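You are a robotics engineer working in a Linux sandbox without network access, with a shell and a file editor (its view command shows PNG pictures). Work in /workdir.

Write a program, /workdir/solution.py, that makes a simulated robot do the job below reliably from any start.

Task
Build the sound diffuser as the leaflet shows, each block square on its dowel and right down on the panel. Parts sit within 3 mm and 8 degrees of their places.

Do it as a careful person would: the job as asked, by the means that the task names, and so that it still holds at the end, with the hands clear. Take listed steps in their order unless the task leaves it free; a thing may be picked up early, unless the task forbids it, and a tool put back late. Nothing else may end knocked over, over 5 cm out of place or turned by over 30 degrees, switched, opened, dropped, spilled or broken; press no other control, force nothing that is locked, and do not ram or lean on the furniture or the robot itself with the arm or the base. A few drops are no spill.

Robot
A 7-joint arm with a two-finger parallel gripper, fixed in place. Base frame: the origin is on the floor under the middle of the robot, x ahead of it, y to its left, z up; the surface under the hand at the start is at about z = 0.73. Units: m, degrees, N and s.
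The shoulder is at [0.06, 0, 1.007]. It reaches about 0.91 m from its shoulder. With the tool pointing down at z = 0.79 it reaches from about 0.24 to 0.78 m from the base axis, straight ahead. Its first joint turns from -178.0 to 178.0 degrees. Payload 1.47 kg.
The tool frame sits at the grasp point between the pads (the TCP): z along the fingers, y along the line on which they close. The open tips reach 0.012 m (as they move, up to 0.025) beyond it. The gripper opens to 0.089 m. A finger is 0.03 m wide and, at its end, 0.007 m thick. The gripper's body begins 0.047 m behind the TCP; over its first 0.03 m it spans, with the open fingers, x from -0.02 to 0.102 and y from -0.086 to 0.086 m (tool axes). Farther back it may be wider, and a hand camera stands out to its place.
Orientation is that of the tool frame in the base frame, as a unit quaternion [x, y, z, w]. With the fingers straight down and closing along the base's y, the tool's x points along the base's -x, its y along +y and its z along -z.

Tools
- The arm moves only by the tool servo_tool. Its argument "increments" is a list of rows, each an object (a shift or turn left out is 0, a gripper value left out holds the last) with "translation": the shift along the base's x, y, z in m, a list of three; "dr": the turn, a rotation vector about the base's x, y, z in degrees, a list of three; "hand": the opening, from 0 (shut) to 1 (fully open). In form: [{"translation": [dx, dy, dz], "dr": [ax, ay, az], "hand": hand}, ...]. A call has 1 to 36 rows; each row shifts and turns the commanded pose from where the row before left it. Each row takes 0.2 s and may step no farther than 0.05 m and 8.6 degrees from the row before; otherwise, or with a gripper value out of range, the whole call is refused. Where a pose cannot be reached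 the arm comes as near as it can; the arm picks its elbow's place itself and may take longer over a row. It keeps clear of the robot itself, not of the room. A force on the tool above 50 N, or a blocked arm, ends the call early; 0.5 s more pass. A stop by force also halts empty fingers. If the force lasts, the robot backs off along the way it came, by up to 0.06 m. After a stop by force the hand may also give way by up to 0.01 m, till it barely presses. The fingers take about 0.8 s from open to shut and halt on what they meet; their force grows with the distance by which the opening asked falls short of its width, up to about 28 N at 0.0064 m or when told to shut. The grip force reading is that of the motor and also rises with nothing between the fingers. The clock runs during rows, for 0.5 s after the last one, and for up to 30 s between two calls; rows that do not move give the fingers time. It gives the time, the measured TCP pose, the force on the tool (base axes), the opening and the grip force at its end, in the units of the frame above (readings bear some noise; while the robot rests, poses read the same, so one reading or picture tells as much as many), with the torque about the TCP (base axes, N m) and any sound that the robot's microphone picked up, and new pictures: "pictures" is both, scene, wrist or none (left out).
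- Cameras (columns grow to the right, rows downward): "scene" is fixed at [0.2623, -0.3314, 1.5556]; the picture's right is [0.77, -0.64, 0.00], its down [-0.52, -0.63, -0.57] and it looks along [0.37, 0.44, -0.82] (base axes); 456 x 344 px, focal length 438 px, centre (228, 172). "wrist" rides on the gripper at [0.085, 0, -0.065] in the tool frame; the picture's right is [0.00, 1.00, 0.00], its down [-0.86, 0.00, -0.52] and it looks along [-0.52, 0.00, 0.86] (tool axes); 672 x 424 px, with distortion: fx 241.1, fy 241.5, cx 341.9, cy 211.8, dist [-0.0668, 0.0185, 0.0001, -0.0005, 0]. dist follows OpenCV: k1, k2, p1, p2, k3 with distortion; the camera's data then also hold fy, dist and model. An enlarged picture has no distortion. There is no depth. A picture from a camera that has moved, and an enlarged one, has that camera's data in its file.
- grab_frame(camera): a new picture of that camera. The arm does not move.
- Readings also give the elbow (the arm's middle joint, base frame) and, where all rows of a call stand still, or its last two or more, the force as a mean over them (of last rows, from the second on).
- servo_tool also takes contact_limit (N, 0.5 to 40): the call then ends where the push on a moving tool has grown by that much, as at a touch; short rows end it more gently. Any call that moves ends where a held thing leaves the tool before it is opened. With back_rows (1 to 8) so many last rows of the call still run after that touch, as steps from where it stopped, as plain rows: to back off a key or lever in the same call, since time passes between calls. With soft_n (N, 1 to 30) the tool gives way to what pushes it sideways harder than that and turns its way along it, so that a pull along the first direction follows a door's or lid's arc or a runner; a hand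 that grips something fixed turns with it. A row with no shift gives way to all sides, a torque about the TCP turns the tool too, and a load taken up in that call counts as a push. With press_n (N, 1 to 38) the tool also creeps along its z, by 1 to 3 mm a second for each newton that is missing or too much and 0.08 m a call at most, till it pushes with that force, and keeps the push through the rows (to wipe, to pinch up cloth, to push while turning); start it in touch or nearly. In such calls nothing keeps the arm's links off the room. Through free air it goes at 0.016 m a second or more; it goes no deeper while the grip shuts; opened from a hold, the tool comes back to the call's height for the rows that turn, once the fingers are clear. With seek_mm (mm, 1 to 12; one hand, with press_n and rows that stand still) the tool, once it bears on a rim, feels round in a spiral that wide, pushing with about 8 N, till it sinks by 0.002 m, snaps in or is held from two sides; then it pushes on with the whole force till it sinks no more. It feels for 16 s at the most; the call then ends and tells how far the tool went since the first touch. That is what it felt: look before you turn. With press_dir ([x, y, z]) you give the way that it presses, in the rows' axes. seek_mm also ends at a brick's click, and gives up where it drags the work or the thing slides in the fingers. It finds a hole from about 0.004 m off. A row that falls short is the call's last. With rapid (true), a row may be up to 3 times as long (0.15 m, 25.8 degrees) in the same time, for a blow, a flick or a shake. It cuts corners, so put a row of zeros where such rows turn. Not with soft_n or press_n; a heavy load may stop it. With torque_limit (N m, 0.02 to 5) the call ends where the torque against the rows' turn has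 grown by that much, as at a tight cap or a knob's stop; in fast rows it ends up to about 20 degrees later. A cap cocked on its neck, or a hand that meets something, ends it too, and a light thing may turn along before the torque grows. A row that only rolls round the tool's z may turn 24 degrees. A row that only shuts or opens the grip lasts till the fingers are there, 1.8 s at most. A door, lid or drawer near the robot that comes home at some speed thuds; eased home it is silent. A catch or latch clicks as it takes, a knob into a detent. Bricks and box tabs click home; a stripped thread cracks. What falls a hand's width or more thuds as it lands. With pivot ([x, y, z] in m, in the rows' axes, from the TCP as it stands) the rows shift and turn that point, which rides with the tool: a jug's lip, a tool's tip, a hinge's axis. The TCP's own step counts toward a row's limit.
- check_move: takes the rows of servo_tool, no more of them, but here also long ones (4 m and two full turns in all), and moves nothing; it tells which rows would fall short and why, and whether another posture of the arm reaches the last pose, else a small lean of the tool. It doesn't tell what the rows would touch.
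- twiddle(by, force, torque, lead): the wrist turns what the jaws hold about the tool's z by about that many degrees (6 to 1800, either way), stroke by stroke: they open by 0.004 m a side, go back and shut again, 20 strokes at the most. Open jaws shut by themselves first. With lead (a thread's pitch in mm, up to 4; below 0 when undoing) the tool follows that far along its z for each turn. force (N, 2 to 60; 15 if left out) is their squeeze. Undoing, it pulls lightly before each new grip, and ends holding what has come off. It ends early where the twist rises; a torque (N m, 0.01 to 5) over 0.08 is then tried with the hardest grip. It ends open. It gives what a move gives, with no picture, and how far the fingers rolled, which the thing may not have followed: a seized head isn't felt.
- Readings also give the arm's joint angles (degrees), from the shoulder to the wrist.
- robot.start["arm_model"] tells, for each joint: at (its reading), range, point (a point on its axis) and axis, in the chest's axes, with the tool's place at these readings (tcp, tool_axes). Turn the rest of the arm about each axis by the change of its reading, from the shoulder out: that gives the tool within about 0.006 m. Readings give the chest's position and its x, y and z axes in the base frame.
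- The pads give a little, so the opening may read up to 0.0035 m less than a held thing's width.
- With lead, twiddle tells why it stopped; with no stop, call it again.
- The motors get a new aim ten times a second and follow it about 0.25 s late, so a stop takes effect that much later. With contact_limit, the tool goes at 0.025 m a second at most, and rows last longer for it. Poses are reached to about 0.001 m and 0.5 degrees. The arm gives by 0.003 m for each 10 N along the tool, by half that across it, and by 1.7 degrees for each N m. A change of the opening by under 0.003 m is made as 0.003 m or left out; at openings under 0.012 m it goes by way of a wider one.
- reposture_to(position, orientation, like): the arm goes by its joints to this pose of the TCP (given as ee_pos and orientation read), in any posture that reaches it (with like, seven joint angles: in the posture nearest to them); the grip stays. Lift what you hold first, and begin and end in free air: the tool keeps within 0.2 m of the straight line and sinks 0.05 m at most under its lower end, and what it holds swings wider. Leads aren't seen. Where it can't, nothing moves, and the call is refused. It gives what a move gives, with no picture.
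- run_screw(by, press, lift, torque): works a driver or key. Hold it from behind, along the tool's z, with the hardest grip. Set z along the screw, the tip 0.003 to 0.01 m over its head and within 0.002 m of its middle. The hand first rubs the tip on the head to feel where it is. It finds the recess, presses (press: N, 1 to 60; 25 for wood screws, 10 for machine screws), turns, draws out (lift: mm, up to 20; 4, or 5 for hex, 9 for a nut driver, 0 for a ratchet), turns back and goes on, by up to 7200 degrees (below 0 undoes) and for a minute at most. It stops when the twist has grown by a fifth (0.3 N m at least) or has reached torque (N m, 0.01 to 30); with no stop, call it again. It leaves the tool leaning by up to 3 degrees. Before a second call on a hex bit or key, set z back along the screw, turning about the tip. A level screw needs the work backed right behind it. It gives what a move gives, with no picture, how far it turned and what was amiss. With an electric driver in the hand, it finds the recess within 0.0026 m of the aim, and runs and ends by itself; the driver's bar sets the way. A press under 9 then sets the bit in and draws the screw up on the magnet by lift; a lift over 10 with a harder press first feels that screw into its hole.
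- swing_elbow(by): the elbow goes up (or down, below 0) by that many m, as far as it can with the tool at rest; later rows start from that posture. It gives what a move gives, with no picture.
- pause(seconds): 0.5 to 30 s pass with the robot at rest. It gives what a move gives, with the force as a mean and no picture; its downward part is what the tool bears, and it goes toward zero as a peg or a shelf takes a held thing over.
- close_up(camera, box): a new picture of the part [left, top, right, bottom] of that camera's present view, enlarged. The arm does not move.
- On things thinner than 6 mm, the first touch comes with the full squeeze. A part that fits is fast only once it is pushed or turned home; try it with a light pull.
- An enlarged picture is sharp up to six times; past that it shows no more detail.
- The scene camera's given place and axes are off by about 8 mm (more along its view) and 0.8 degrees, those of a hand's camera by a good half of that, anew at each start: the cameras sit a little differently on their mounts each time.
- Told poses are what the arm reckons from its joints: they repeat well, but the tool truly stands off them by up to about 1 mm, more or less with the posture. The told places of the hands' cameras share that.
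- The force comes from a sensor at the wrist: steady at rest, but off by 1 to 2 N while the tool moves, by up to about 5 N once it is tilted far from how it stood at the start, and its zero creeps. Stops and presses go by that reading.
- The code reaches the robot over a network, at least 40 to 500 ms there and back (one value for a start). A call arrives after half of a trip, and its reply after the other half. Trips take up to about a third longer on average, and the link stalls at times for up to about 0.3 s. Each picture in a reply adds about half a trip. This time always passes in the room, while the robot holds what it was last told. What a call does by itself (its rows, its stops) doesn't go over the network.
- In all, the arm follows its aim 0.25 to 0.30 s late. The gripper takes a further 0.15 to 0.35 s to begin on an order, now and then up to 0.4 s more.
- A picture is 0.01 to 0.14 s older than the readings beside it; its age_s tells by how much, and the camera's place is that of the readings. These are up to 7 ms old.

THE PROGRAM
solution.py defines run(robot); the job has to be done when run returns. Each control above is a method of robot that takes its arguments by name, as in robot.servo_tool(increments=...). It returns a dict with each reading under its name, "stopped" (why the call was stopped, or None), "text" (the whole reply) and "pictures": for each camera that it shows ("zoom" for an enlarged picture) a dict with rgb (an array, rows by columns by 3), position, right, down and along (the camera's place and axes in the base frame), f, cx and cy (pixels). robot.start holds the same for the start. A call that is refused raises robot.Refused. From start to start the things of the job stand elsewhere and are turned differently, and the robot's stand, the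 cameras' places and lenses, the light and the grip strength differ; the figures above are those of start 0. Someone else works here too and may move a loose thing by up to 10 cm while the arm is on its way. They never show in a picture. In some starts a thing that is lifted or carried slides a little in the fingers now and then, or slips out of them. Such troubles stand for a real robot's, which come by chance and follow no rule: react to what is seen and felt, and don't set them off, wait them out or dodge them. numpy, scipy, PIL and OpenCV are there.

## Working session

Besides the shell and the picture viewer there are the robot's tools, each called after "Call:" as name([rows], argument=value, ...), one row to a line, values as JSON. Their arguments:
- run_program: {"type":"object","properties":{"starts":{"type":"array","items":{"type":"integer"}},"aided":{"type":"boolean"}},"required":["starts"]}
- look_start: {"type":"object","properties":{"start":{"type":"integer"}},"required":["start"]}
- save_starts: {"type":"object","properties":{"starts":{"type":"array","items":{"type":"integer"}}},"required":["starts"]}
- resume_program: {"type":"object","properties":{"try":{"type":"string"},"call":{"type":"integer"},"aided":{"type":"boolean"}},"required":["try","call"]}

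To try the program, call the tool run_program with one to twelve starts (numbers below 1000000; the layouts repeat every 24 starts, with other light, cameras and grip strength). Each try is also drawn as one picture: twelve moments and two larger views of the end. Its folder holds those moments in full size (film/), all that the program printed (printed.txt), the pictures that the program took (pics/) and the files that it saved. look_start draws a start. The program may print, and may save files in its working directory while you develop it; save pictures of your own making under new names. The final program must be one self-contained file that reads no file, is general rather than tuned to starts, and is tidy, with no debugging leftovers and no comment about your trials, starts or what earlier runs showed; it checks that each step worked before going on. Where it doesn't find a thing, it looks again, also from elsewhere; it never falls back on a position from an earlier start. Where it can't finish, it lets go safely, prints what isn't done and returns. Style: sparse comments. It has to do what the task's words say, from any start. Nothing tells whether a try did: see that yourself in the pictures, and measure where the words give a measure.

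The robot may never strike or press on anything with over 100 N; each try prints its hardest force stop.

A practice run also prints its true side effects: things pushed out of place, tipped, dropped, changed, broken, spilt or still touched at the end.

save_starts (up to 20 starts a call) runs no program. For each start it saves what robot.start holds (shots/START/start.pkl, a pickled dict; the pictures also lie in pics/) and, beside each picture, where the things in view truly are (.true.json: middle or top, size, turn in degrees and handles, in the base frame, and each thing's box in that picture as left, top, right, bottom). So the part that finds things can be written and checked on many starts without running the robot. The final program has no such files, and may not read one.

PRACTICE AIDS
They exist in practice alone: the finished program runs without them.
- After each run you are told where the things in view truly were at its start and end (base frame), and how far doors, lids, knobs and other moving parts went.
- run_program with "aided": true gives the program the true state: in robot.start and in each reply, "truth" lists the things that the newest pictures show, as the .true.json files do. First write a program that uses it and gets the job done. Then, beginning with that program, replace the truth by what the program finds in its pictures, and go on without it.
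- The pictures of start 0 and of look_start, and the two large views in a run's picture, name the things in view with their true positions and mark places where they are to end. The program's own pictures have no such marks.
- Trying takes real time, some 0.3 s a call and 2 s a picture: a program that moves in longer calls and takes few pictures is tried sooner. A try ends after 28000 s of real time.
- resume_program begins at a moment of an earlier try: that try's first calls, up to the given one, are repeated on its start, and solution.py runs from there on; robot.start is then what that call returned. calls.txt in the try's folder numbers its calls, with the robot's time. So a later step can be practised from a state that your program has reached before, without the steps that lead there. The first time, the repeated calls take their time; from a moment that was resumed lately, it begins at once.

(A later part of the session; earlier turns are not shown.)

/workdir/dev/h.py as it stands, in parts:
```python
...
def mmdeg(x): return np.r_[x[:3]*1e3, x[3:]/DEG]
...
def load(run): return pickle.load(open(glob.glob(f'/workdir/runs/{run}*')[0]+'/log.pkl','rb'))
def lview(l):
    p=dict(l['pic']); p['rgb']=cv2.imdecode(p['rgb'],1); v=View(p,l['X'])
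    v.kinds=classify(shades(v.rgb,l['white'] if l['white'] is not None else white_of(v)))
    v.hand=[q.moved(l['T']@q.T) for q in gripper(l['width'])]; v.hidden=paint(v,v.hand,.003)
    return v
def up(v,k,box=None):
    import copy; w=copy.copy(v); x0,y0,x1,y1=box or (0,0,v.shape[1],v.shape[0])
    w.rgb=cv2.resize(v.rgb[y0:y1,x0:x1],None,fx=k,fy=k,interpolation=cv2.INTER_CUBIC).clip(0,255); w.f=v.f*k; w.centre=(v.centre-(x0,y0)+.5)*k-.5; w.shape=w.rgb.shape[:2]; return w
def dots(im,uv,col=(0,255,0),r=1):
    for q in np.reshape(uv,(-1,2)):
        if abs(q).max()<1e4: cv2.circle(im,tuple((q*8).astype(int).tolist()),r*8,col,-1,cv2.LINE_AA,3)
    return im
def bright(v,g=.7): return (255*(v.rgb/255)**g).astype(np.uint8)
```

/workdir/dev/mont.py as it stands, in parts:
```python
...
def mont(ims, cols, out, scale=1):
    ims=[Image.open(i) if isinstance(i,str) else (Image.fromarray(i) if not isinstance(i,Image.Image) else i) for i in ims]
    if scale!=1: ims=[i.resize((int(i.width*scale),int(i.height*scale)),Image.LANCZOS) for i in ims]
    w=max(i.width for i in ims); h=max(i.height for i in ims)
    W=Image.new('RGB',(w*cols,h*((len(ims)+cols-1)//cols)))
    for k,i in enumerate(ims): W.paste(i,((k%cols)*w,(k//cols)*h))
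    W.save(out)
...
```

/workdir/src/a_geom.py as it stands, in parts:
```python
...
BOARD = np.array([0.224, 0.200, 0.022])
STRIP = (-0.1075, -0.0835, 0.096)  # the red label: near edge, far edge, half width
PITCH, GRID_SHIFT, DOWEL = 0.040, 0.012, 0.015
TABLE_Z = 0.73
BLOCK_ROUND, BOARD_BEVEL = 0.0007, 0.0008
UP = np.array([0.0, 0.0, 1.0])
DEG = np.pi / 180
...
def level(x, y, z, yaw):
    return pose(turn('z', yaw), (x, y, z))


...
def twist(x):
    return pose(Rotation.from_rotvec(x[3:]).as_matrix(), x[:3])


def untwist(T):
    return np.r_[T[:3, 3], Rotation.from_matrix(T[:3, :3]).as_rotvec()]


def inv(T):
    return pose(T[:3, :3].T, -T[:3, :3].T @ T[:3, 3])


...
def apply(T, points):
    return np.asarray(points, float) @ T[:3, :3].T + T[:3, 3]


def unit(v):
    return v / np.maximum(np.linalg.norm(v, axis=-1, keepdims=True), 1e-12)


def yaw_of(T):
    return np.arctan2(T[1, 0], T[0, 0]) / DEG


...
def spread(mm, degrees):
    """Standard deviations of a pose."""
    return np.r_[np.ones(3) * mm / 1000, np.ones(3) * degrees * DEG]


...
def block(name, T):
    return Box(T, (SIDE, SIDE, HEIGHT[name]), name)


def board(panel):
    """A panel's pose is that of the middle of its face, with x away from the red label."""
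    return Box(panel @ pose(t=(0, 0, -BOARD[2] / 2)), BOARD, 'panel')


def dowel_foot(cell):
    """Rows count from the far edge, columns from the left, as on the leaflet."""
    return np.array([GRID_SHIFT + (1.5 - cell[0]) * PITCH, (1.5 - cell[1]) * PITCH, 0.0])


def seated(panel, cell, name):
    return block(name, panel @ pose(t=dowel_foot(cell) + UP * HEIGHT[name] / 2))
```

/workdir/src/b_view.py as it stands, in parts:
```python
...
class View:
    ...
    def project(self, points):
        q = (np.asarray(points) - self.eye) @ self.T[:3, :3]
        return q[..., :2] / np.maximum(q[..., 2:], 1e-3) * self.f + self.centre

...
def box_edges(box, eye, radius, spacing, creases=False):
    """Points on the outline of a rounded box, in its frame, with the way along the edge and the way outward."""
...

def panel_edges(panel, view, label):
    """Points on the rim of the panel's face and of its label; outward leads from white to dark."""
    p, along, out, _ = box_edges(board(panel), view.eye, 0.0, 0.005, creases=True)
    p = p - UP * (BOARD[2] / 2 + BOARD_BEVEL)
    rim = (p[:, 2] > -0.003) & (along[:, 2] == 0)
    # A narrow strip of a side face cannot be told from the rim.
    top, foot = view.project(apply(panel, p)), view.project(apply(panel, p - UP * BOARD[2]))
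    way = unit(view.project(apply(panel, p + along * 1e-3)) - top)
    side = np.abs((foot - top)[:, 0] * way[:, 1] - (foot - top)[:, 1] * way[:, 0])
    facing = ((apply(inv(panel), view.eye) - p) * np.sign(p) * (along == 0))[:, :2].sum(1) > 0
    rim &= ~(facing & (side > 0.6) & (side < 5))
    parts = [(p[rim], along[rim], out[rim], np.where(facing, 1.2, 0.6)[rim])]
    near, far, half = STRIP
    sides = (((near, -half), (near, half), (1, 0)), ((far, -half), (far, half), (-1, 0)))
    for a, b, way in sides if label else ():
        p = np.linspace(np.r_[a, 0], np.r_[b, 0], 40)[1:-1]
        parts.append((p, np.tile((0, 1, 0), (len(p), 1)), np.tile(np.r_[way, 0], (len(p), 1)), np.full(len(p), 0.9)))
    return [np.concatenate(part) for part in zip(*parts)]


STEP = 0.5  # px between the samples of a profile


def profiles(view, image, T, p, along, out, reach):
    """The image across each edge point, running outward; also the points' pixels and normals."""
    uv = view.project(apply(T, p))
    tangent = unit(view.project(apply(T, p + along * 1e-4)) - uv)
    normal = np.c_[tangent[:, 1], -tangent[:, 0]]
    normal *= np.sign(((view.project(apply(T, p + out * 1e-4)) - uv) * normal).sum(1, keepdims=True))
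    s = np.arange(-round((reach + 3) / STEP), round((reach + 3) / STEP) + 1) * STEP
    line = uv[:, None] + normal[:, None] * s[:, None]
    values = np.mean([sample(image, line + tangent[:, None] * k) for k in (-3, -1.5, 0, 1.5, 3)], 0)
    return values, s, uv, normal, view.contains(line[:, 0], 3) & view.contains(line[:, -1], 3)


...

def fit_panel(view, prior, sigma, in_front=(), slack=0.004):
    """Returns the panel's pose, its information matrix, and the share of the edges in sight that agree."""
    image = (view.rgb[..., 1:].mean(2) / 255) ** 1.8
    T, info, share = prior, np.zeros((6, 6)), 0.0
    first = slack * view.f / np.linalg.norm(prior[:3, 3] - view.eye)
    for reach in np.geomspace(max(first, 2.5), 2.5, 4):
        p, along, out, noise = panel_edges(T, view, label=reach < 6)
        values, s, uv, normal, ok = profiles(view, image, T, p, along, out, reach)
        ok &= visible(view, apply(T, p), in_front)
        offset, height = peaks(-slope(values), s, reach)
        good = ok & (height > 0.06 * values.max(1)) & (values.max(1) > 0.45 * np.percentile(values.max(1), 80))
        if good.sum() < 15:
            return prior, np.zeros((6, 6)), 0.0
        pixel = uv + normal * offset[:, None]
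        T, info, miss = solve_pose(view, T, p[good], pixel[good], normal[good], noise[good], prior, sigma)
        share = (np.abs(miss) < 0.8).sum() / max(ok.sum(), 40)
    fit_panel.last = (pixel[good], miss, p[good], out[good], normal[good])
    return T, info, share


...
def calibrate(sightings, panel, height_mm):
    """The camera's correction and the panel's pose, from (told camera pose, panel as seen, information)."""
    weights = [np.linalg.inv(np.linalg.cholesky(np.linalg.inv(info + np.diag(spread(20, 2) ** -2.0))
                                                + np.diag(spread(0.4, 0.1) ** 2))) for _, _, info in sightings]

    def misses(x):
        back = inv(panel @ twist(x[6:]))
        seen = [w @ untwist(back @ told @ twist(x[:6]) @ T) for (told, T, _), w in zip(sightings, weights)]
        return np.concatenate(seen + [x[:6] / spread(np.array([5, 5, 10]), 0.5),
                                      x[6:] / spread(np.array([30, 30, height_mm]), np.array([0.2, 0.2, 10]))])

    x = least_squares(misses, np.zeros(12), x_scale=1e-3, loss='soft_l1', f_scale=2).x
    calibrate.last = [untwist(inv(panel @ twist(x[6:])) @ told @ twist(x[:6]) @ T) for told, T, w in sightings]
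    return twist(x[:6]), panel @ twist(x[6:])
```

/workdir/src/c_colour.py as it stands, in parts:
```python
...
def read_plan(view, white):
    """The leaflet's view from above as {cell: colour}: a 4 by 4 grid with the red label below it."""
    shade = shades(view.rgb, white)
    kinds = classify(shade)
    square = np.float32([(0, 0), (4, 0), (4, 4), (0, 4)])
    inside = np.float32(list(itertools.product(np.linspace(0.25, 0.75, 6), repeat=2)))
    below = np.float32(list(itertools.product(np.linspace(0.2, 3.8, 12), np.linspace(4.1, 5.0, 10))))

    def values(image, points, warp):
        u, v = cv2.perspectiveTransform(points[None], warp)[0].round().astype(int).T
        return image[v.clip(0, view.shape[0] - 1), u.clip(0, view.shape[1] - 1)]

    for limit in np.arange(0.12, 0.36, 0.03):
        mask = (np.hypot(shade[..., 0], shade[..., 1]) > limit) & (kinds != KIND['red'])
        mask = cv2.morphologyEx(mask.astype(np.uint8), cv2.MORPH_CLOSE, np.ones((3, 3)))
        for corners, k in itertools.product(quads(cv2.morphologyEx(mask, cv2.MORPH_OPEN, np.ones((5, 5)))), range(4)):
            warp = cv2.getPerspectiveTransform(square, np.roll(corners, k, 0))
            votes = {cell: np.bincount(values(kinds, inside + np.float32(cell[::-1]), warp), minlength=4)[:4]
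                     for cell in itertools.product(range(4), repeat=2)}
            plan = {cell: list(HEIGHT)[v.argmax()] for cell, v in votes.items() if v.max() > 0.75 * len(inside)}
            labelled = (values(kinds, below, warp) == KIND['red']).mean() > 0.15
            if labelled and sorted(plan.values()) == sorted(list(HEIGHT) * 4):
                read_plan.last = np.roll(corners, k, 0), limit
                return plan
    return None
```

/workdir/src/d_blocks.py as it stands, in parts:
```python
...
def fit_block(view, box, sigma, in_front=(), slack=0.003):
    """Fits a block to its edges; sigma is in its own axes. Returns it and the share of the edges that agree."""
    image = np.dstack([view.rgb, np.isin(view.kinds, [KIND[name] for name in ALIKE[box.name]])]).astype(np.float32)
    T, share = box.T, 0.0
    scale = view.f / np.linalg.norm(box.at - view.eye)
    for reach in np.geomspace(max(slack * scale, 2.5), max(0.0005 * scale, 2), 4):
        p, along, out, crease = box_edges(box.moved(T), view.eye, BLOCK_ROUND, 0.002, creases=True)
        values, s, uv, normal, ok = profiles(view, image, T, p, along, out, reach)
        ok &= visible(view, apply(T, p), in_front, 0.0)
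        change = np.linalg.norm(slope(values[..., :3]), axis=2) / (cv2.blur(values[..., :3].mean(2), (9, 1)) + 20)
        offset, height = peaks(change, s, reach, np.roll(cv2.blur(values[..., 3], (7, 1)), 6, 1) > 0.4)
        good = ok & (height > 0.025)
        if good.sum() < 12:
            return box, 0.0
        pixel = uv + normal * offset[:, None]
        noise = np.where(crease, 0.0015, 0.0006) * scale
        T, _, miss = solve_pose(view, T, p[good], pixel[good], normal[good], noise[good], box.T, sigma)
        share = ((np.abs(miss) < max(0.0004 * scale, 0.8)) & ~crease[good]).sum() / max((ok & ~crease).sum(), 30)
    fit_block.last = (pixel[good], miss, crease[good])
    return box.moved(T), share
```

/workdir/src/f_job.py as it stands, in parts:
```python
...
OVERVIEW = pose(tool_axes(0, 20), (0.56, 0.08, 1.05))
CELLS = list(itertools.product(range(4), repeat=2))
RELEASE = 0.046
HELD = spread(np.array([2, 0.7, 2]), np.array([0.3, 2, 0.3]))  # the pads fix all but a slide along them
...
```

```bash
cd /workdir; cat > /tmp/a.py <<'E'
exec(open('/workdir/dev/h.py').read())
import os
for run in sorted(glob.glob('/workdir/runs/*')):
    if not os.path.exists(run+'/log.pkl'): continue
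    try: L=pickle.load(open(run+'/log.pkl','rb'))
    except Exception: continue
    if not isinstance(L,list) or not L or 'placed' not in L[-1] or len(L[-1]['placed'])<6: continue
    A=[];B=[];seen=set()
    for l in L:
        if not l['truth'] or len(l['placed'])<4: continue
        tp=[t for t in l['truth'] if 'panel' in t['name']]
        if not tp: continue
        key=str(tp[0]['centre'])+str(len(l['placed']))
        if key in seen: continue
        seen.add(key)
        P=level(*tp[0]['centre'][:2],0,yaw_of(l['panel']))
        for c in l['placed']:
            q=apply(P,dowel_foot(c))
            for t in l['truth']:
                if 'block' in t['name'] and np.linalg.norm(q[:2]-t['centre'][:2])<.004 and t['foot_top_z'][0]<.762:
                    r=apply(inv(P),t['centre'])[:2]*1e3
                    A+=[[1,0,1.5-c[0],-(1.5-c[1])],[0,1,1.5-c[1],1.5-c[0]]];B+=list(r)
    print(run,len(A),np.linalg.lstsq(np.array(A),np.array(B),rcond=None)[0])
E
python3 /tmp/a.py; ls shots/0 shots/0/pics; python3 -c "
import json;d=json.load(open('/workdir/shots/0/pics/000_scene.true.json'));print(type(d), list(d)[:3] if isinstance(d,dict) else d[:2])"
```

```text
/workdir/runs/014_start3 158 [12.27  0.5  39.53  0.7 ]
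shots/0:
pics
start.pkl

shots/0/pics:
000_scene.json
000_scene.png
000_scene.true.json
000_wrist.json
000_wrist.png
000_wrist.true.json
<class 'dict'> ['time_s', 'things']
```

```bash
cd /workdir; sed -i 's/PITCH, GRID_SHIFT, DOWEL = 0.040,/PITCH, GRID_SHIFT, DOWEL = 0.0395,/; s/STRIP = (-0.1075, -0.0835, 0.096)/STRIP = (-0.108, -0.084, 0.096)/' src/a_geom.py; python3 dev/dw2.py > /tmp/o.txt; head -28 /tmp/o.txt; tail -n +29 /tmp/o.txt | awk 'NR%3==0 || $3>-12 && $1!~/lab/' 
```

```text
014_start0 1 [673.31  80.28 762.39  -0.    -0.02  -0.3 ] [0.04 0.04 0.26] 486
014_start0 2 [673.29  80.22 762.28  -0.02  -0.03  -0.27] [-0.06 -0.03  0.34] 246
014_start0 3 [673.78  80.15 761.98   0.04  -0.12  -0.31] [-0.07 -0.01  0.11] 312
014_start0 4 [673.31  80.19 762.59  -0.02   0.03  -0.33] [0.02 0.04 0.32] 253
014_start0 5 [672.69  80.57 762.3    0.02   0.    -0.3 ] [-0.07 -0.06  0.16] 366
014_start0 6 [673.09  80.11 762.21  -0.05  -0.06  -0.29] [-0.05 -0.04  0.17] 275
014_start0 14 [673.19  79.89 761.86  -0.04  -0.07  -0.27] [-0.14 -0.1   0.02] 227
014_start0 16 [673.23  79.82 761.93  -0.02  -0.08  -0.27] [-0.12 -0.12  0.02] 227
014_start3 1 [619.43  85.22 763.73   0.08   0.    -1.64] [0.02 0.03 0.31] 486
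014_start3 2 [619.89  84.73 764.08   0.09  -0.06  -1.61] [-0.05 -0.03  0.33] 238
014_start3 3 [620.23  85.15 764.07   0.04  -0.07  -1.61] [-0.08 -0.03  0.12] 299
014_start3 4 [620.09  84.48 763.95   0.05   0.06  -1.72] [-0.   -0.01  0.36] 241
014_start3 5 [620.44  82.73 763.44   0.13  -0.04  -1.86] [-0.09 -0.06  0.21] 347
014_start3 6 [619.88  84.63 763.49   0.14  -0.05  -1.7 ] [-0.07 -0.02  0.22] 258
014_start3 14 [620.25  85.89 763.64   0.04  -0.07  -1.62] [-0.18 -0.13 -0.02] 227
014_start3 16 [620.19  85.8  763.89   0.04  -0.09  -1.61] [-0.18 -0.14 -0.01] 227
014_start3 20 [621.44  85.28 763.94   0.02  -0.1   -1.68] [-0.16 -0.11  0.01] 227
014_start3 24 [619.66  84.8  763.86   0.04  -0.1   -1.65] [-0.12 -0.14  0.01] 227
014_start3 28 [620.82  84.85 763.74   0.14  -0.15  -1.67] [-0.08 -0.12  0.08] 227
015_start25 1 [635.41 -27.6  762.38   0.03   0.02  -1.83] [0.02 0.01 0.28] 483
015_start25 2 [635.3  -27.74 762.3    0.     0.03  -1.82] [-0.05 -0.03  0.29] 234
015_start25 3 [635.52 -27.79 762.01   0.04  -0.04  -1.83] [-0.08 -0.02  0.15] 277
015_start25 4 [635.34 -27.65 762.51   0.01   0.02  -1.84] [0.02 0.02 0.38] 228
015_start25 5 [634.73 -27.7  762.06  -0.01   0.02  -1.84] [-0.07 -0.04  0.2 ] 328
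015_start25 6 [635.42 -27.69 761.96  -0.02  -0.    -1.82] [-0.07 -0.03  0.21] 233
015_start25 13 [635.36 -28.09 761.77  -0.04   0.06  -1.79] [-0.14 -0.11 -0.01] 227
015_start25 15 [635.56 -27.77 761.87  -0.02   0.08  -1.78] [-0.11 -0.11 -0.01] 227
  near ang   -63  out mm -0.98  px/mm  0.6 sd 0.14
  near ang   -61  out mm -0.12  px/mm  0.6 sd 0.06
 right ang   -51  out mm -1.16  px/mm  1.3 sd 0.05
 right ang   -46  out mm -1.20  px/mm  1.3 sd 0.12
 right ang   -42  out mm -0.98  px/mm  1.3 sd 0.04
 right ang   -40  out mm -0.86  px/mm  1.3 sd 0.04
   far ang   -38  out mm -0.85  px/mm  1.2 sd 0.09
  left ang   -36  out mm -0.66  px/mm  1.6 sd 0.03
  left ang   -34  out mm -0.42  px/mm  1.4 sd 0.04
  near ang   -29  out mm -1.12  px/mm  0.9 sd 0.11
  left ang   -26  out mm -0.56  px/mm  1.3 sd 0.06
 right ang   -25  out mm -0.71  px/mm  1.1 sd 0.04
  near ang   -24  out mm -0.78  px/mm  0.8 sd 0.07
  near ang   -24  out mm -0.80  px/mm  0.8 sd 0.06
   far ang   -24  out mm -0.93  px/mm  1.7 sd 0.06
  left ang   -23  out mm -0.74  px/mm  1.2 sd 0.05
   far ang   -23  out mm -1.00  px/mm  1.1 sd 0.03
  near ang   -23  out mm -0.70  px/mm  0.8 sd 0.07
  left ang   -23  out mm -0.59  px/mm  1.2 sd 0.06
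   far ang   -22  out mm -0.86  px/mm  1.1 sd 0.05
  left ang   -22  out mm -0.58  px/mm  1.3 sd 0.07
  left ang   -21  out mm -0.62  px/mm  1.2 sd 0.05
 right ang   -21  out mm -0.65  px/mm  1.3 sd 0.06
 right ang   -20  out mm -0.74  px/mm  1.1 sd 0.05
  left ang   -19  out mm -0.41  px/mm  1.7 sd 0.06
  left ang   -18  out mm -0.56  px/mm  1.1 sd 0.09
 right ang   -18  out mm -0.78  px/mm  1.1 sd 0.05
 right ang   -16  out mm -0.63  px/mm  1.7 sd 0.03
 right ang   -15  out mm -0.68  px/mm  1.3 sd 0.03
   far ang   -15  out mm -0.82  px/mm  1.6 sd 0.06
   far ang   -11  out mm -0.61  px/mm  2.1 sd 0.02
   far ang    -8  out mm -0.54  px/mm  2.1 sd 0.05
  near ang    -8  out mm -0.39  px/mm  1.4 sd 0.04
  near ang    -7  out mm -0.32  px/mm  1.4 sd 0.03
   far ang    -7  out mm -0.45  px/mm  2.0 sd 0.05
  near ang    -7  out mm -0.40  px/mm  1.4 sd 0.03
   far ang    -2  out mm -0.27  px/mm  1.7 sd 0.16
   far ang    -2  out mm -0.10  px/mm  2.6 sd 0.13
   far ang    -2  out mm -0.26  px/mm  1.7 sd 0.15
   far ang    -1  out mm -0.11  px/mm  2.6 sd 0.11
   far ang     3  out mm -0.52  px/mm  2.1 sd 0.52
   far ang     3  out mm -0.55  px/mm  2.1 sd 0.60
 lab_f ang   -60  out mm -0.40  px/mm  0.7 sd 0.07
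 lab_f ang   -57  out mm  0.05  px/mm  0.7 sd 0.11
 lab_f ang   -51  out mm -0.37  px/mm  0.8 sd 0.07
 lab_f ang   -34  out mm -0.73  px/mm  0.9 sd 0.11
 lab_f ang   -23  out mm -0.82  px/mm  1.0 sd 0.05
 lab_f ang   -19  out mm -0.83  px/mm  0.8 sd 0.10
 lab_f ang   -19  out mm -0.88  px/mm  0.8 sd 0.15
 lab_f ang   -15  out mm -0.93  px/mm  1.2 sd 0.08
 lab_f ang    -1  out mm -1.02  px/mm  1.4 sd 0.05
 lab_n ang     6  out mm  1.02  px/mm  1.4 sd 0.05
 lab_n ang    18  out mm  1.09  px/mm  1.1 sd 0.05
 lab_n ang    23  out mm  1.04  px/mm  0.8 sd 0.07
 lab_n ang    23  out mm  0.94  px/mm  0.8 sd 0.05
 lab_n ang    29  out mm  0.85  px/mm  0.9 sd 0.09
 lab_n ang    38  out mm  0.69  px/mm  0.8 sd 0.06
 lab_n ang    49  out mm  0.59  px/mm  0.9 sd 0.04
 lab_n ang    60  out mm  0.61  px/mm  0.6 sd 0.10
```

```bash
cd /workdir; grep -nE "grip|update|jaws|refine" runs/015_start25/out.txt | cut -c1-300; cat runs/015_start25/printed.txt | head
```

```text
35:    update 0 -> 16 gone [] new [('brown', [0.721, 0.136, 0.782]), ('brown', [0.64, 0.138, 0.782]), ('brown', [0.63, -0.193, 0.782]), ('brown', [0.709, -0.195, 0.782]), ('teal', [0.708, -0.271, 0.772]), ('teal', [0.643, 0.212, 0.772]), ('teal', [0.723, 0.211, 0.772]), ('teal', [0.628, -0.268, 0.77
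36:    refine orange [0.56 0.22 0.76] [-0.43  0.79 -0.    0.    0.    2.02] 0.55
37:    refine orange [ 0.55 -0.19  0.76] [-2.45  2.07 -0.    0.    0.   -4.55] 0.5166666666666667
38:    grip cream [ 543.8 -340.8  751.7] yaw -5.2 lean 4 depth 16.5 w 0.06 cost 1.75
41:    update 16 -> 15 gone [('brown', [0.629, -0.192, 0.782])] new []
42:    grip cream [ 544.3 -340.   751.7] yaw -3.9 lean 4 depth 16.5 w 0.06 cost 1.72
45:  [32] jaws 0 0.038 28.4 [0.1, 0.0, 2.3]
149:gripper_force: 27.2
166:gripper_force: 27.3
183:gripper_force: 28.0
207:  [156] jaws 0.046 0.046 0.0 [-0.2, -0.3, 0.3]
209:    grip brown [640.6 137.  781.7] yaw 6.1 lean 4 depth 26.0 w 0.06 cost 1.28
213:    update 14 -> 13 gone [('brown', [0.641, 0.137, 0.782]), ('orange', [0.562, 0.216, 0.762])] new [('orange', [0.622, 0.137, 0.762])]
214:    grip brown [ 709.7 -195.3  781.7] yaw -5.8 lean 4 depth 26.0 w 0.06 cost 1.27
218:    update 13 -> 14 gone [('orange', [0.548, -0.189, 0.762]), ('orange', [0.622, 0.137, 0.762])] new [('brown', [0.638, 0.141, 0.782]), ('orange', [0.562, 0.217, 0.762]), ('orange', [0.623, -0.188, 0.762])]
219:    refine orange [ 0.62 -0.19  0.76] [-0.07 -0.09  0.    0.    0.   -0.81] 0.3614457831325301
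220:    grip brown [ 709.1 -195.3  781.7] yaw -6.3 lean 4 depth 26.0 w 0.06 cost 1.28
223:  [166] jaws 0 0.038 27.5 [0.0, -0.3, 0.4]
321:gripper_force: 27.6
338:gripper_force: 28.1
355:gripper_force: 28.0
373:  [278] jaws 0.046 0.046 0.1 [0.0, -0.1, 0.3]
placed2
```

```bash
cd /workdir; cat > /tmp/a.py <<'E'
exec(open('/workdir/dev/h.py').read())
L=load('015_start25')
for k,l in enumerate(L):
    if l['truth'] and l['tag'] in('pick','survey'):
        print(k,l['n'],l['tag'],[(t['centre'],t['yaw']) for t in l['truth'] if 'brown' in t['name']])
print([(k,[(t['centre'],t['yaw']) for t in l['truth'] if 'brown' in t['name'] and abs(t['centre'][0]-.63)<.01]) for k,l in enumerate(L) if k>30 and k<40])
E
python3 /tmp/a.py; sed -n 209,226p runs/015_start25/out.txt | cut -c1-200; cat dev/o2.py
```

```text
8 23 survey [([0.71, -0.195, 0.781], -97.0), ([0.63, -0.193, 0.781], -83.0), ([0.721, 0.134, 0.781], -101.0), ([0.641, 0.137, 0.781], -84.0)]
9 25 survey [([0.71, -0.195, 0.781], -97.0), ([0.63, -0.193, 0.781], -83.0), ([0.721, 0.134, 0.781], -101.0), ([0.641, 0.137, 0.781], -84.0)]
10 27 survey [([0.71, -0.195, 0.781], -97.0), ([0.63, -0.193, 0.781], -83.0), ([0.721, 0.134, 0.781], -101.0), ([0.641, 0.137, 0.781], -84.0)]
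11 29 pick [([0.71, -0.195, 0.781], -97.0), ([0.63, -0.193, 0.781], -83.0), ([0.721, 0.134, 0.781], -101.0), ([0.641, 0.137, 0.781], -84.0)]
32 160 pick [([0.71, -0.195, 0.781], -97.0), ([0.63, -0.19, 0.781], -90.0), ([0.721, 0.134, 0.781], -101.0), ([0.641, 0.137, 0.781], -84.0)]
33 163 pick [([0.71, -0.195, 0.781], -97.0), ([0.63, -0.19, 0.781], -90.0), ([0.721, 0.134, 0.781], -101.0), ([0.641, 0.137, 0.781], -84.0)]
[(31, [([0.63, -0.19, 0.781], -90.0)]), (32, [([0.63, -0.19, 0.781], -90.0)]), (33, [([0.63, -0.19, 0.781], -90.0)]), (34, [([0.63, -0.19, 0.781], -90.0)]), (35, [([0.63, -0.19, 0.781], -90.0)]), (36, [([0.63, -0.19, 0.781], -90.0)]), (37, [([0.63, -0.19, 0.781], -90.0)]), (38, [([0.63, -0.19, 0.781], -90.0)]), (39, [([0.63, -0.19, 0.781], -90.0)])]
    grip brown [640.6 137.  781.7] yaw 6.1 lean 4 depth 26.0 w 0.06 cost 1.28
  [158] t259.2 move [663.7 -10.4 883.3] err [-1.05 -0.12 -0.38 -0.06  0.06 -0.09] J [136, -43, -122, 92, -40, 65, 25] F [-0.1, -0.2, 0.2] w 0.046  
  [159] t261.3 move [639.8 136.9 883.3] err [-0.53 -0.18 -0.88 -0.    0.33 -0.03] J [147, -42, -119, 95, -42, 63, 32] F [-0.3, -0.2, 0.4] w 0.0601  
  [160] picture #32 pick
    update 14 -> 13 gone [('brown', [0.641, 0.137, 0.782]), ('orange', [0.562, 0.216, 0.762])] new [('orange', [0.622, 0.137, 0.762])]
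    grip brown [ 709.7 -195.3  781.7] yaw -5.8 lean 4 depth 26.0 w 0.06 cost 1.27
  [161] t263.4 move [639.7 136.8 883.3] err [-0.3  -0.34 -0.78 -0.    0.25 -0.03] J [147, -42, -119, 95, -42, 63, 32] F [-0.3, -0.2, 0.4] w 0.0601  
  [162] t266.5 move [ 708.9 -195.2  883.3] err [-0.23 -0.52 -0.08  0.32  0.08 -0.09] J [134, -55, -128, 67, -42, 72, 8] F [-0.1, -0.2, 0.4] w 0.0601  
  [163] picture #33 pick
    update 13 -> 14 gone [('orange', [0.548, -0.189, 0.762]), ('orange', [0.622, 0.137, 0.762])] new [('brown', [0.638, 0.141, 0.782]), ('orange', [0.562, 0.217, 0.762]), ('orange', [0.623, -0.188, 0.
    refine orange [ 0.62 -0.19  0.76] [-0.07 -0.09  0.    0.    0.   -0.81] 0.3614457831325301
    grip brown [ 709.1 -195.3  781.7] yaw -6.3 lean 4 depth 26.0 w 0.06 cost 1.28
  [164] t268.9 move [ 708.4 -195.2  883.2] err [ 0.15 -0.41 -0.2  -0.02 -0.25  0.03] J [133, -54, -128, 68, -42, 72, 9] F [-0.2, -0.1, 0.4] w 0.0601  
  [165] t272.5 move [ 708.4 -195.2  823.3] err [-0.45 -0.31 -0.28 -0.02 -0.25 -0.08] J [133, -58, -131, 72, -44, 65, 10] F [-0.3, -0.1, 0.4] w 0.0601  CL
  [166] jaws 0 0.038 27.5 [0.0, -0.3, 0.4]
  [167] t276.9 move [ 708.4 -195.2  870.2] err [ 0.35 -0.51 -0.5  -0.02 -0.25 -0.08] J [133, -55, -129, 69, -42, 70, 9] F [-0.3, -0.1, -0.4] w 0.038  
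  [168] t278.9 move [701.5 -91.3 870.2] err [-0.43  0.35 -0.2  -0.04  0.12 -0.21] J [136, -50, -126, 80, -42, 66, 16] F [-0.3, -0.3, -0.3] w 0.038  
  [169] t280.4 move [701.5 -91.3 865.2] err [ 0.07  0.25 -0.4  -0.04  0.12 -0.21] J [136, -50, -127, 80, -42, 66, 16] F [0.0, -0.2, -0.3] w 0.038  
exec(open('dev/h.py').read())
ims=[]
for a in sys.argv[1:]:
    run,k=a.split(':'); L=load(run); l=L[int(k)]; v=lview(l)
    B=[block(*b) for b in l['loose']]+[seated(l['panel'],c,l['plan'][c]) for c in l['placed']]
    if l['held']: B.append(block(l['held'][0],l['T']@l['held'][1]))
    im=draw(v,[b for b in B if ((b.corners()-v.eye)@v.T[:3,2]).min()>.01],bright(v)); c=COL[v.kinds]; c[v.hidden]//=2
    ims+=[im,c]
mont(ims,2,'pics/a.png')
```

```bash
cd /workdir; python3 dev/o2.py 015:11 015:32 015:33; grep -oE "^  \[[0-9]+\].*J \[[^]]*\]" runs/015_start25/out.txt | sed -E 's/err.*J/J/' | head -24
```

```text
  [2] t5.5 move [ 560.   80. 1050.] J [16, -10, -5, 120, -6, 50, 14]
  [4] t10.1 move [ 578.9  -26.  1053.4] J [11, -4, -14, 112, 0, 57, -3]
  [6] t13.7 move [598.1 -69.5 949.6] J [4, 10, -17, 110, 20, 54, -73]
  [8] t17.4 move [621.7 -27.8 939.4] J [15, 20, -20, 97, 8, 64, -8]
  [10] t21.1 move [598.6  15.9 945.4] J [31, 9, -26, 114, -11, 50, 62]
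  [12] t24.8 move [518.8 -27.9 914.4] J [28, -14, -38, 154, -33, 3, 21]
  [14] t27.4 move [576.1 -27.9 894.5] J [56, 10, -60, 128, 18, 33, -16]
  [16] t30.2 move [550.3 -25.  905.1] J [53, 15, -60, 117, 16, 56, -12]
  [17] t32.4 move [550.3 -25.  820.1] J [45, 25, -50, 122, 27, 46, -20]
  [18] t37.1 move [550.3 -25.  773.1] J [43, 30, -47, 122, 33, 42, -24]
  [19] t39.7 move [550.2 -25.1 911.2] J [52, 14, -58, 117, 14, 56, -11]
  [20] t42.3 move [ 635.2  -87.7 1001.2] J [53, 2, -62, 125, 19, 21, -25]
  [22] t45.6 move [ 545.2  172.3 1001.2] J [56, -6, -33, 123, -16, 44, 32]
  [24] t48.5 move [ 545.2  -27.7 1001.2] J [50, -19, -50, 130, -20, 43, 12]
  [26] t51.6 move [ 545.2 -227.7 1001.2] J [62, -17, -85, 118, -12, 46, -18]
  [28] t63.3 move [ 542.7 -340.7  864.2] J [102, -39, -128, 98, -34, 57, -10]
  [30] t66.0 move [ 543.2 -339.9  864. ] J [102, -39, -128, 98, -34, 57, -11]
  [31] t70.9 move [ 543.2 -339.9  772.8] J [106, -47, -134, 100, -41, 48, -7]
  [33] t75.4 move [ 543.2 -339.9  845.9] J [103, -40, -129, 99, -35, 55, -10]
  [34] t78.4 move [666.7  -8.7 845.9] J [139, -42, -129, 95, -39, 57, 24]
  [35] t80.2 move [666.7  -8.7 815.9] J [140, -45, -131, 96, -41, 54, 26]
  [39] t84.2 move [668.1  -9.  813.9] J [141, -46, -131, 94, -41, 56, 25]
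  [41] t87.8 move [668.1  -9.  803.9] J [141, -47, -131, 94, -42, 56, 26]
  [42] t89.2 move [668.   -8.9 809.8] J [141, -47, -131, 94, -42, 56, 26]
```

View /workdir/pics/a.png

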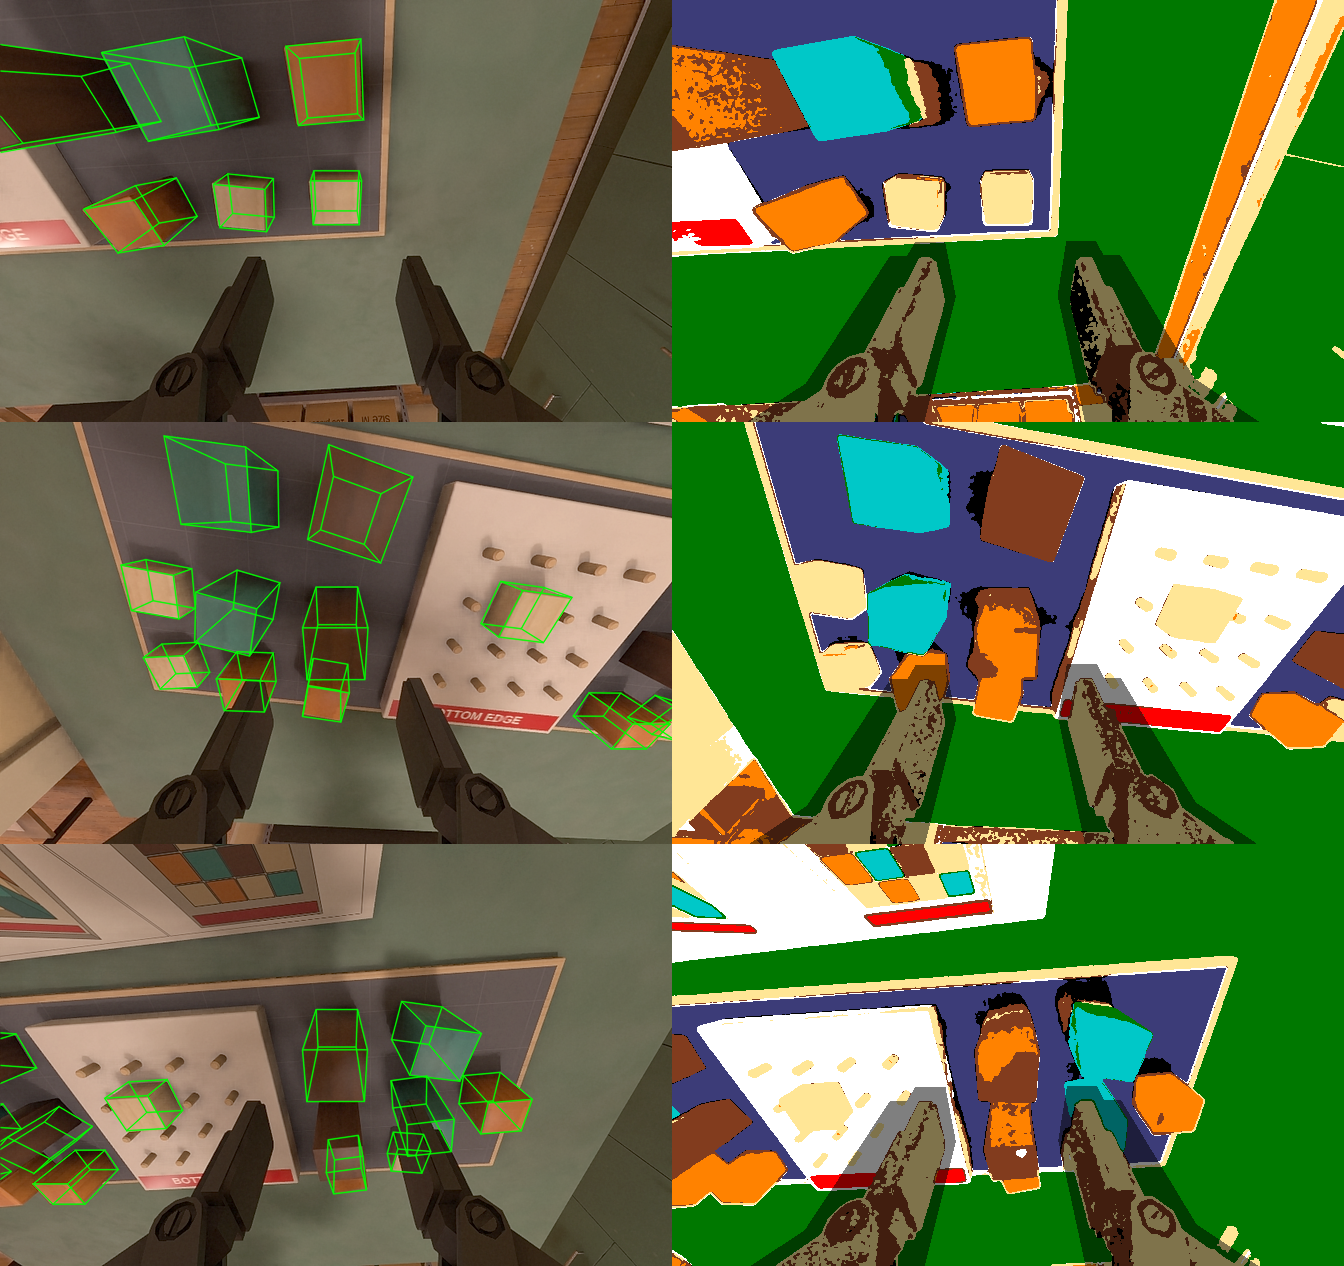

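```bash
cd /workdir; python3 - <<'E'
import re
def sub(f,a,b):
    s=open(f).read(); assert s.count(a)==1,(f,a,s.count(a)); open(f,'w').write(s.replace(a,b))
def cut(f,a,b,new):
    s=open(f).read(); i=s.index(a); j=s.index(b,i); open(f,'w').write(s[:i]+new+s[j:])
sub('src/a_geom.py','STRIP = (-0.108, -0.084, 0.096)','STRIP = (-0.107, -0.083, 0.096)')
sub('src/a_geom.py','PITCH, GRID_SHIFT, DOWEL = 0.0395, 0.012, 0.015','PITCH, GRID_SHIFT = 0.0395, 0.012\nDOWEL, DOWEL_RADIUS = 0.015, 0.004\nCELLS = list(itertools.product(range(4), repeat=2))')
sub('src/a_geom.py','BLOCK_ROUND, BOARD_BEVEL = 0.0007, 0.0008','BLOCK_ROUND, BOARD_ROUND = 0.0007, 0.0015')
sub('src/f_job.py','CELLS = list(itertools.product(range(4), repeat=2))\n','')
cut('src/b_view.py','def panel_edges','STEP = 0.5','''def rim_edges(panel, view):
    """Points on the edges of the panel, with their noise in pixels; outward leads from white to dark."""
    p, along, out, crease = box_edges(board(panel), view.eye, BOARD_ROUND, 0.003, creases=True)
    p = p - UP * BOARD[2] / 2
    top, foot = (view.project(apply(panel, p * (1, 1, 0) - UP * z)) for z in (0, BOARD[2]))
    way = unit(view.project(apply(panel, (p + along * 1e-3) * (1, 1, 0))) - top)
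    side = np.abs((foot - top)[:, 0] * way[:, 1] - (foot - top)[:, 1] * way[:, 0])
    facing = crease | (p[:, 2] < -BOARD[2] / 2)
    # The two edges of a side face that shows as a narrow strip are hard to tell apart.
    noise = np.where(facing, np.where(side < 5, 6.0, 1.5), 0.7)
    return [part[along[:, 2] == 0] for part in (p, along, out, noise)]


def label_edges():
    near, far, half = STRIP
    p = np.array([(x, y, 0.0003) for x in (near, far) for y in np.arange(0.003 - half, half, 0.004)])
    return p, np.tile((0, 1, 0), (len(p), 1)), np.sign((near + far) / 2 - p) * (1, 0, 0), np.full(len(p), 1.2)


def dowel_edges(panel, view, cell):
    """Points on the outline of a dowel: its foot, its top and its sides."""
    degrees = np.array([-50, 0, 50, 130, 180, 230, 90, 90, -90, -90])
    heights = np.array([0, 0, 0, 0.95, 0.95, 0.95, 0.3, 0.7, 0.3, 0.7]) * DOWEL
    angle = np.arctan2(*(apply(inv(panel), view.eye) - dowel_foot(cell))[1::-1]) + degrees * DEG
    out = np.c_[np.cos(angle), np.sin(angle), 0 * angle]
    along = np.where(np.abs(degrees[:, None]) == 90, UP, np.cross(UP, out))
    return dowel_foot(cell) + out * DOWEL_RADIUS + UP * heights[:, None], along, -out, np.full(len(out), 0.6)


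''')
sub('src/b_view.py','def profiles(view, image, T, p, along, out, reach):','def profiles(view, image, T, p, along, out, reach, breadth):')
sub('src/b_view.py','for k in (-3, -1.5, 0, 1.5, 3)], 0)','for k in np.linspace(-breadth, breadth, 5)], 0)')
sub('src/d_blocks.py','profiles(view, image, T, p, along, out, reach)','profiles(view, image, T, p, along, out, reach, 3)')
sub('src/b_view.py','def fit_panel(view, prior, sigma, in_front=(), slack=0.004):','def fit_panel(view, prior, sigma, in_front=(), bare=CELLS, slack=0.004):')
sub('src/b_view.py',"image = (view.rgb[..., 1:].mean(2) / 255) ** 1.8","image = (view.rgb @ np.float32([0, 0.3, 0.7]) / 255) ** 1.8")
sub('src/b_view.py','''        p, along, out, noise = panel_edges(T, view, label=reach < 6)
        values, s, uv, normal, ok = profiles(view, image, T, p, along, out, reach)
''','''        parts = [rim_edges(T, view)]
        if reach < 5:
            parts += [label_edges()] + [dowel_edges(T, view, cell) for cell in bare]
        p, along, out, noise = (np.concatenate(part) for part in zip(*parts))
        values, s, uv, normal, ok = profiles(view, image, T, p, along, out, reach, 1.2)
''')
sub('src/b_view.py','''        share = (np.abs(miss) < 0.8).sum() / max(ok.sum(), 40)
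    fit_panel.last = (pixel[good], miss, p[good], out[good], normal[good])
''','''        share = ((np.abs(miss) < 0.8) & (noise[good] < 1.5)).sum() / max((ok & (noise < 1.5)).sum(), 40)
''')
sub('src/b_view.py','''    calibrate.last = [untwist(inv(panel @ twist(x[6:])) @ told @ twist(x[:6]) @ T) for told, T, w in sightings]
''','')
sub('src/c_colour.py','''                read_plan.last = np.roll(corners, k, 0), limit
''','')
sub('src/d_blocks.py','''    fit_block.last = (pixel[good], miss, crease[good])
''','')
E
cat > dev/dw3.py <<'E'
exec(open('/workdir/dev/h.py').read())
for run in sys.argv[1:]:
    L=load(run); P=[l['panel'] for l in L if l['panel'] is not None][0]; X=L[-1]['X']
    n=0; last=None
    for k,l in enumerate(L):
        if l['tag'] not in('calibrate','measure_panel') or (l['tag']=='measure_panel' and last==len(l['placed'])): continue
        if l['tag']=='measure_panel': last=len(l['placed'])
        l['X']=X; v=lview(l)
        infront=v.hand+[block(*b) for b in l['loose']]+([block(l['held'][0],l['T']@l['held'][1])] if l['held'] else [])+[seated(l['panel'],c,l['plan'][c]) for c in l['placed']]
        sg=spread(np.array([3,3,3]),np.array([.1,.1,2])); pr=P if l['panel'] is None else l['panel']
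        T,info,share=fit_panel(v,pr,sg,infront,[])
        D,info,share2=fit_panel(v,pr,sg,infront,[c for c in CELLS if c not in l['placed']])
        print(run,k,l['tag'],'rim',mmdeg(untwist(T)),'all-rim',mmdeg(untwist(inv(T)@D)),round(share,2),round(share2,2),mmdeg(np.sqrt(np.diag(np.linalg.inv(info+np.diag(sg**-2.)))))[:3])
E
python3 dev/dw3.py 014_start3 015_start25
```

```text
014_start3 1 calibrate rim [619.21  85.35 762.75   0.08  -0.02  -1.65] all-rim [ 0.09 -0.05  0.06  0.04  0.08  0.  ] 1.0 0.99 [0.04 0.04 0.11]
014_start3 2 calibrate rim [619.86  84.94 763.47   0.1   -0.03  -1.64] all-rim [ 0.02 -0.09  0.07  0.06  0.01  0.01] 0.94 0.95 [0.06 0.06 0.11]
014_start3 3 calibrate rim [619.95  85.27 763.72   0.05  -0.05  -1.64] all-rim [ 0.08 -0.06 -0.03  0.04  0.06  0.01] 0.98 0.96 [0.04 0.04 0.08]
014_start3 4 calibrate rim [619.85  84.63 763.13   0.04   0.01  -1.74] all-rim [ 0.1  -0.05  0.05  0.04  0.06  0.  ] 0.97 0.97 [0.06 0.06 0.11]
014_start3 5 calibrate rim [620.53  82.88 762.84   0.08   0.01  -1.86] all-rim [ 0.03 -0.07  0.07  0.06  0.03 -0.  ] 1.0 1.0 [0.04 0.04 0.08]
014_start3 6 calibrate rim [619.72  84.81 763.01   0.1   -0.05  -1.74] all-rim [ 0.1  -0.09  0.03  0.07  0.06  0.02] 0.77 0.84 [0.05 0.05 0.08]
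014_start3 14 measure_panel rim [619.89  86.15 763.77   0.03  -0.05  -1.66] all-rim [ 0.41 -0.15  0.04  0.1   0.03  0.  ] 1.0 0.93 [0.08 0.07 0.06]
014_start3 20 measure_panel rim [621.39  85.51 763.98   0.06  -0.07  -1.66] all-rim [ 0.03 -0.09 -0.07  0.07  0.03 -0.01] 0.99 0.96 [0.05 0.05 0.06]
014_start3 24 measure_panel rim [619.56  84.9  763.71   0.02  -0.03  -1.67] all-rim [ 0.11 -0.07  0.08  0.06  0.01 -0.02] 0.88 0.85 [0.05 0.05 0.07]
014_start3 28 measure_panel rim [620.72  85.08 763.67   0.03  -0.04  -1.69] all-rim [ 0.11 -0.16 -0.04  0.11 -0.01  0.01] 1.0 0.96 [0.05 0.05 0.06]
014_start3 32 measure_panel rim [620.83  86.8  763.84   0.    -0.03  -1.58] all-rim [ 0.05 -0.09 -0.01  0.05  0.02  0.01] 0.99 0.95 [0.11 0.1  0.09]
014_start3 36 measure_panel rim [621.2   86.41 764.23   0.    -0.02  -1.6 ] all-rim [ 0.18 -0.12 -0.07  0.1   0.02  0.01] 1.0 0.96 [0.12 0.09 0.14]
014_start3 40 measure_panel rim [619.83  85.61 763.56   0.    -0.04  -1.7 ] all-rim [ 0.02 -0.11  0.01  0.05  0.01  0.01] 0.94 0.84 [0.04 0.08 0.1 ]
014_start3 48 measure_panel rim [620.12  85.02 763.59   0.    -0.01  -1.68] all-rim [-0.07 -0.1   0.02  0.08 -0.   -0.  ] 1.0 0.9 [0.07 0.06 0.09]
014_start3 52 measure_panel rim [619.83  86.85 763.74   0.09   0.02  -1.67] all-rim [ 0.02 -0.03 -0.01  0.01 -0.    0.  ] 0.94 0.89 [0.15 0.12 0.13]
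014_start3 60 measure_panel rim [620.88  86.51 763.88  -0.    -0.03  -1.64] all-rim [-0.11 -0.01  0.    0.01 -0.   -0.01] 1.0 0.86 [0.24 0.12 0.17]
014_start3 70 measure_panel rim [618.84  85.6  763.8    0.03  -0.01  -1.8 ] all-rim [ 0.01 -0.04  0.    0.03  0.01  0.01] 0.99 0.86 [0.06 0.1  0.14]
014_start3 74 measure_panel rim [620.59  85.23 763.62   0.01  -0.03  -1.81] all-rim [-0.02 -0.04 -0.07  0.04  0.01 -0.02] 1.0 0.9 [0.11 0.08 0.14]
014_start3 78 measure_panel rim [619.39  86.88 764.32   0.    -0.01  -1.73] all-rim [-0.   -0.02  0.02  0.01 -0.   -0.01] 1.0 0.89 [0.39 0.15 0.26]
015_start25 1 calibrate rim [635.21 -27.65 761.33   0.03  -0.02  -1.84] all-rim [ 0.07  0.01  0.06 -0.01  0.07  0.  ] 0.99 0.98 [0.04 0.04 0.1 ]
015_start25 2 calibrate rim [635.16 -27.77 761.63   0.03  -0.02  -1.82] all-rim [ 0.07 -0.01  0.04 -0.    0.05 -0.  ] 0.84 0.82 [0.07 0.06 0.11]
015_start25 3 calibrate rim [635.23 -27.8  761.7    0.01   0.02  -1.83] all-rim [ 0.11  0.   -0.01  0.01  0.06 -0.02] 0.97 0.95 [0.04 0.05 0.08]
015_start25 4 calibrate rim [635.17 -27.71 761.62   0.02  -0.01  -1.82] all-rim [ 0.07  0.02  0.07 -0.01  0.04 -0.  ] 0.96 0.96 [0.06 0.06 0.11]
015_start25 5 calibrate rim [634.81 -27.74 761.72  -0.01  -0.01  -1.84] all-rim [ 0.    0.01  0.03 -0.    0.01  0.  ] 0.98 0.93 [0.04 0.05 0.08]
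015_start25 6 calibrate rim [635.63 -27.71 761.68   0.02  -0.03  -1.83] all-rim [-0.15 -0.   -0.02  0.   -0.04 -0.  ] 0.85 0.86 [0.06 0.05 0.09]
015_start25 13 measure_panel rim [635.26 -28.   761.78   0.04   0.05  -1.87] all-rim [ 0.03 -0.07 -0.01  0.03  0.    0.02] 0.98 0.92 [0.03 0.07 0.04]
015_start25 35 measure_panel rim [631.26 -29.2  761.76   0.01   0.01  -1.6 ] all-rim [ 0.04  0.01 -0.04  0.01 -0.   -0.01] 1.0 0.87 [0.13 0.12 0.17]
```

```bash
cd /workdir; python3 - <<'E'
def sub(f,a,b):
    s=open(f).read(); assert s.count(a)==1,(f,a,s.count(a)); open(f,'w').write(s.replace(a,b))
def cut(f,a,b,new):
    s=open(f).read(); i=s.index(a); j=s.index(b,i); open(f,'w').write(s[:i]+new+s[j:])
cut('src/b_view.py','def dowel_edges','STEP = 0.5','')
sub('src/b_view.py','in_front=(), bare=CELLS, slack','in_front=(), slack')
cut('src/b_view.py','        parts = [rim_edges(T, view)]','        p, along, out, noise = (np','        parts = [rim_edges(T, view)] + [label_edges()] * bool(reach < 5)\n')
sub('src/b_view.py','def profiles(view, image, T, p, along, out, reach, breadth):','def profiles(view, image, T, p, along, out, reach):')
sub('src/b_view.py','for k in np.linspace(-breadth, breadth, 5)], 0)','for k in (-3, -1.5, 0, 1.5, 3)], 0)')
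sub('src/d_blocks.py','profiles(view, image, T, p, along, out, reach, 3)','profiles(view, image, T, p, along, out, reach)')
sub('src/b_view.py','out, reach, 1.2)','out, reach)')
sub('src/b_view.py','BOARD_ROUND, 0.003, creases','BOARD_ROUND, 0.004, creases')
sub('src/a_geom.py','DOWEL, DOWEL_RADIUS = 0.015, 0.004\n','')
sub('src/a_geom.py','PITCH, GRID_SHIFT = 0.0395, 0.012','PITCH, GRID_SHIFT, DOWEL = 0.0395, 0.012, 0.015')
E
cat > /tmp/a.py <<'E'
exec(open('/workdir/dev/h.py').read())
ims=[]
for run,k in (('015',14),('015',36),('014_start3',31),('014_start3',59)):
    L=load(run); l=L[k]; v=lview(l); print(l['tag'])
    g=block(l['held'][0],l['T']@l['held'][1]); b,sh=fit_block(v,g,HELD,v.hand,.002)
    c=v.project(b.at).astype(int); w=up(v,1.5,(c[0]-220,0,c[0]+220,424)); im=bright(w,.7)
    p,al,o,cr=box_edges(b,w.eye,BLOCK_ROUND,.004,True); dots(im,w.project(apply(b.T,p)),(0,255,0)); ims.append(im)
mont(ims,2,'/workdir/pics/a.png')
E
python3 /tmp/a.py
```

```text
measure_hold
measure_hold
measure_hold
measure_hold
```

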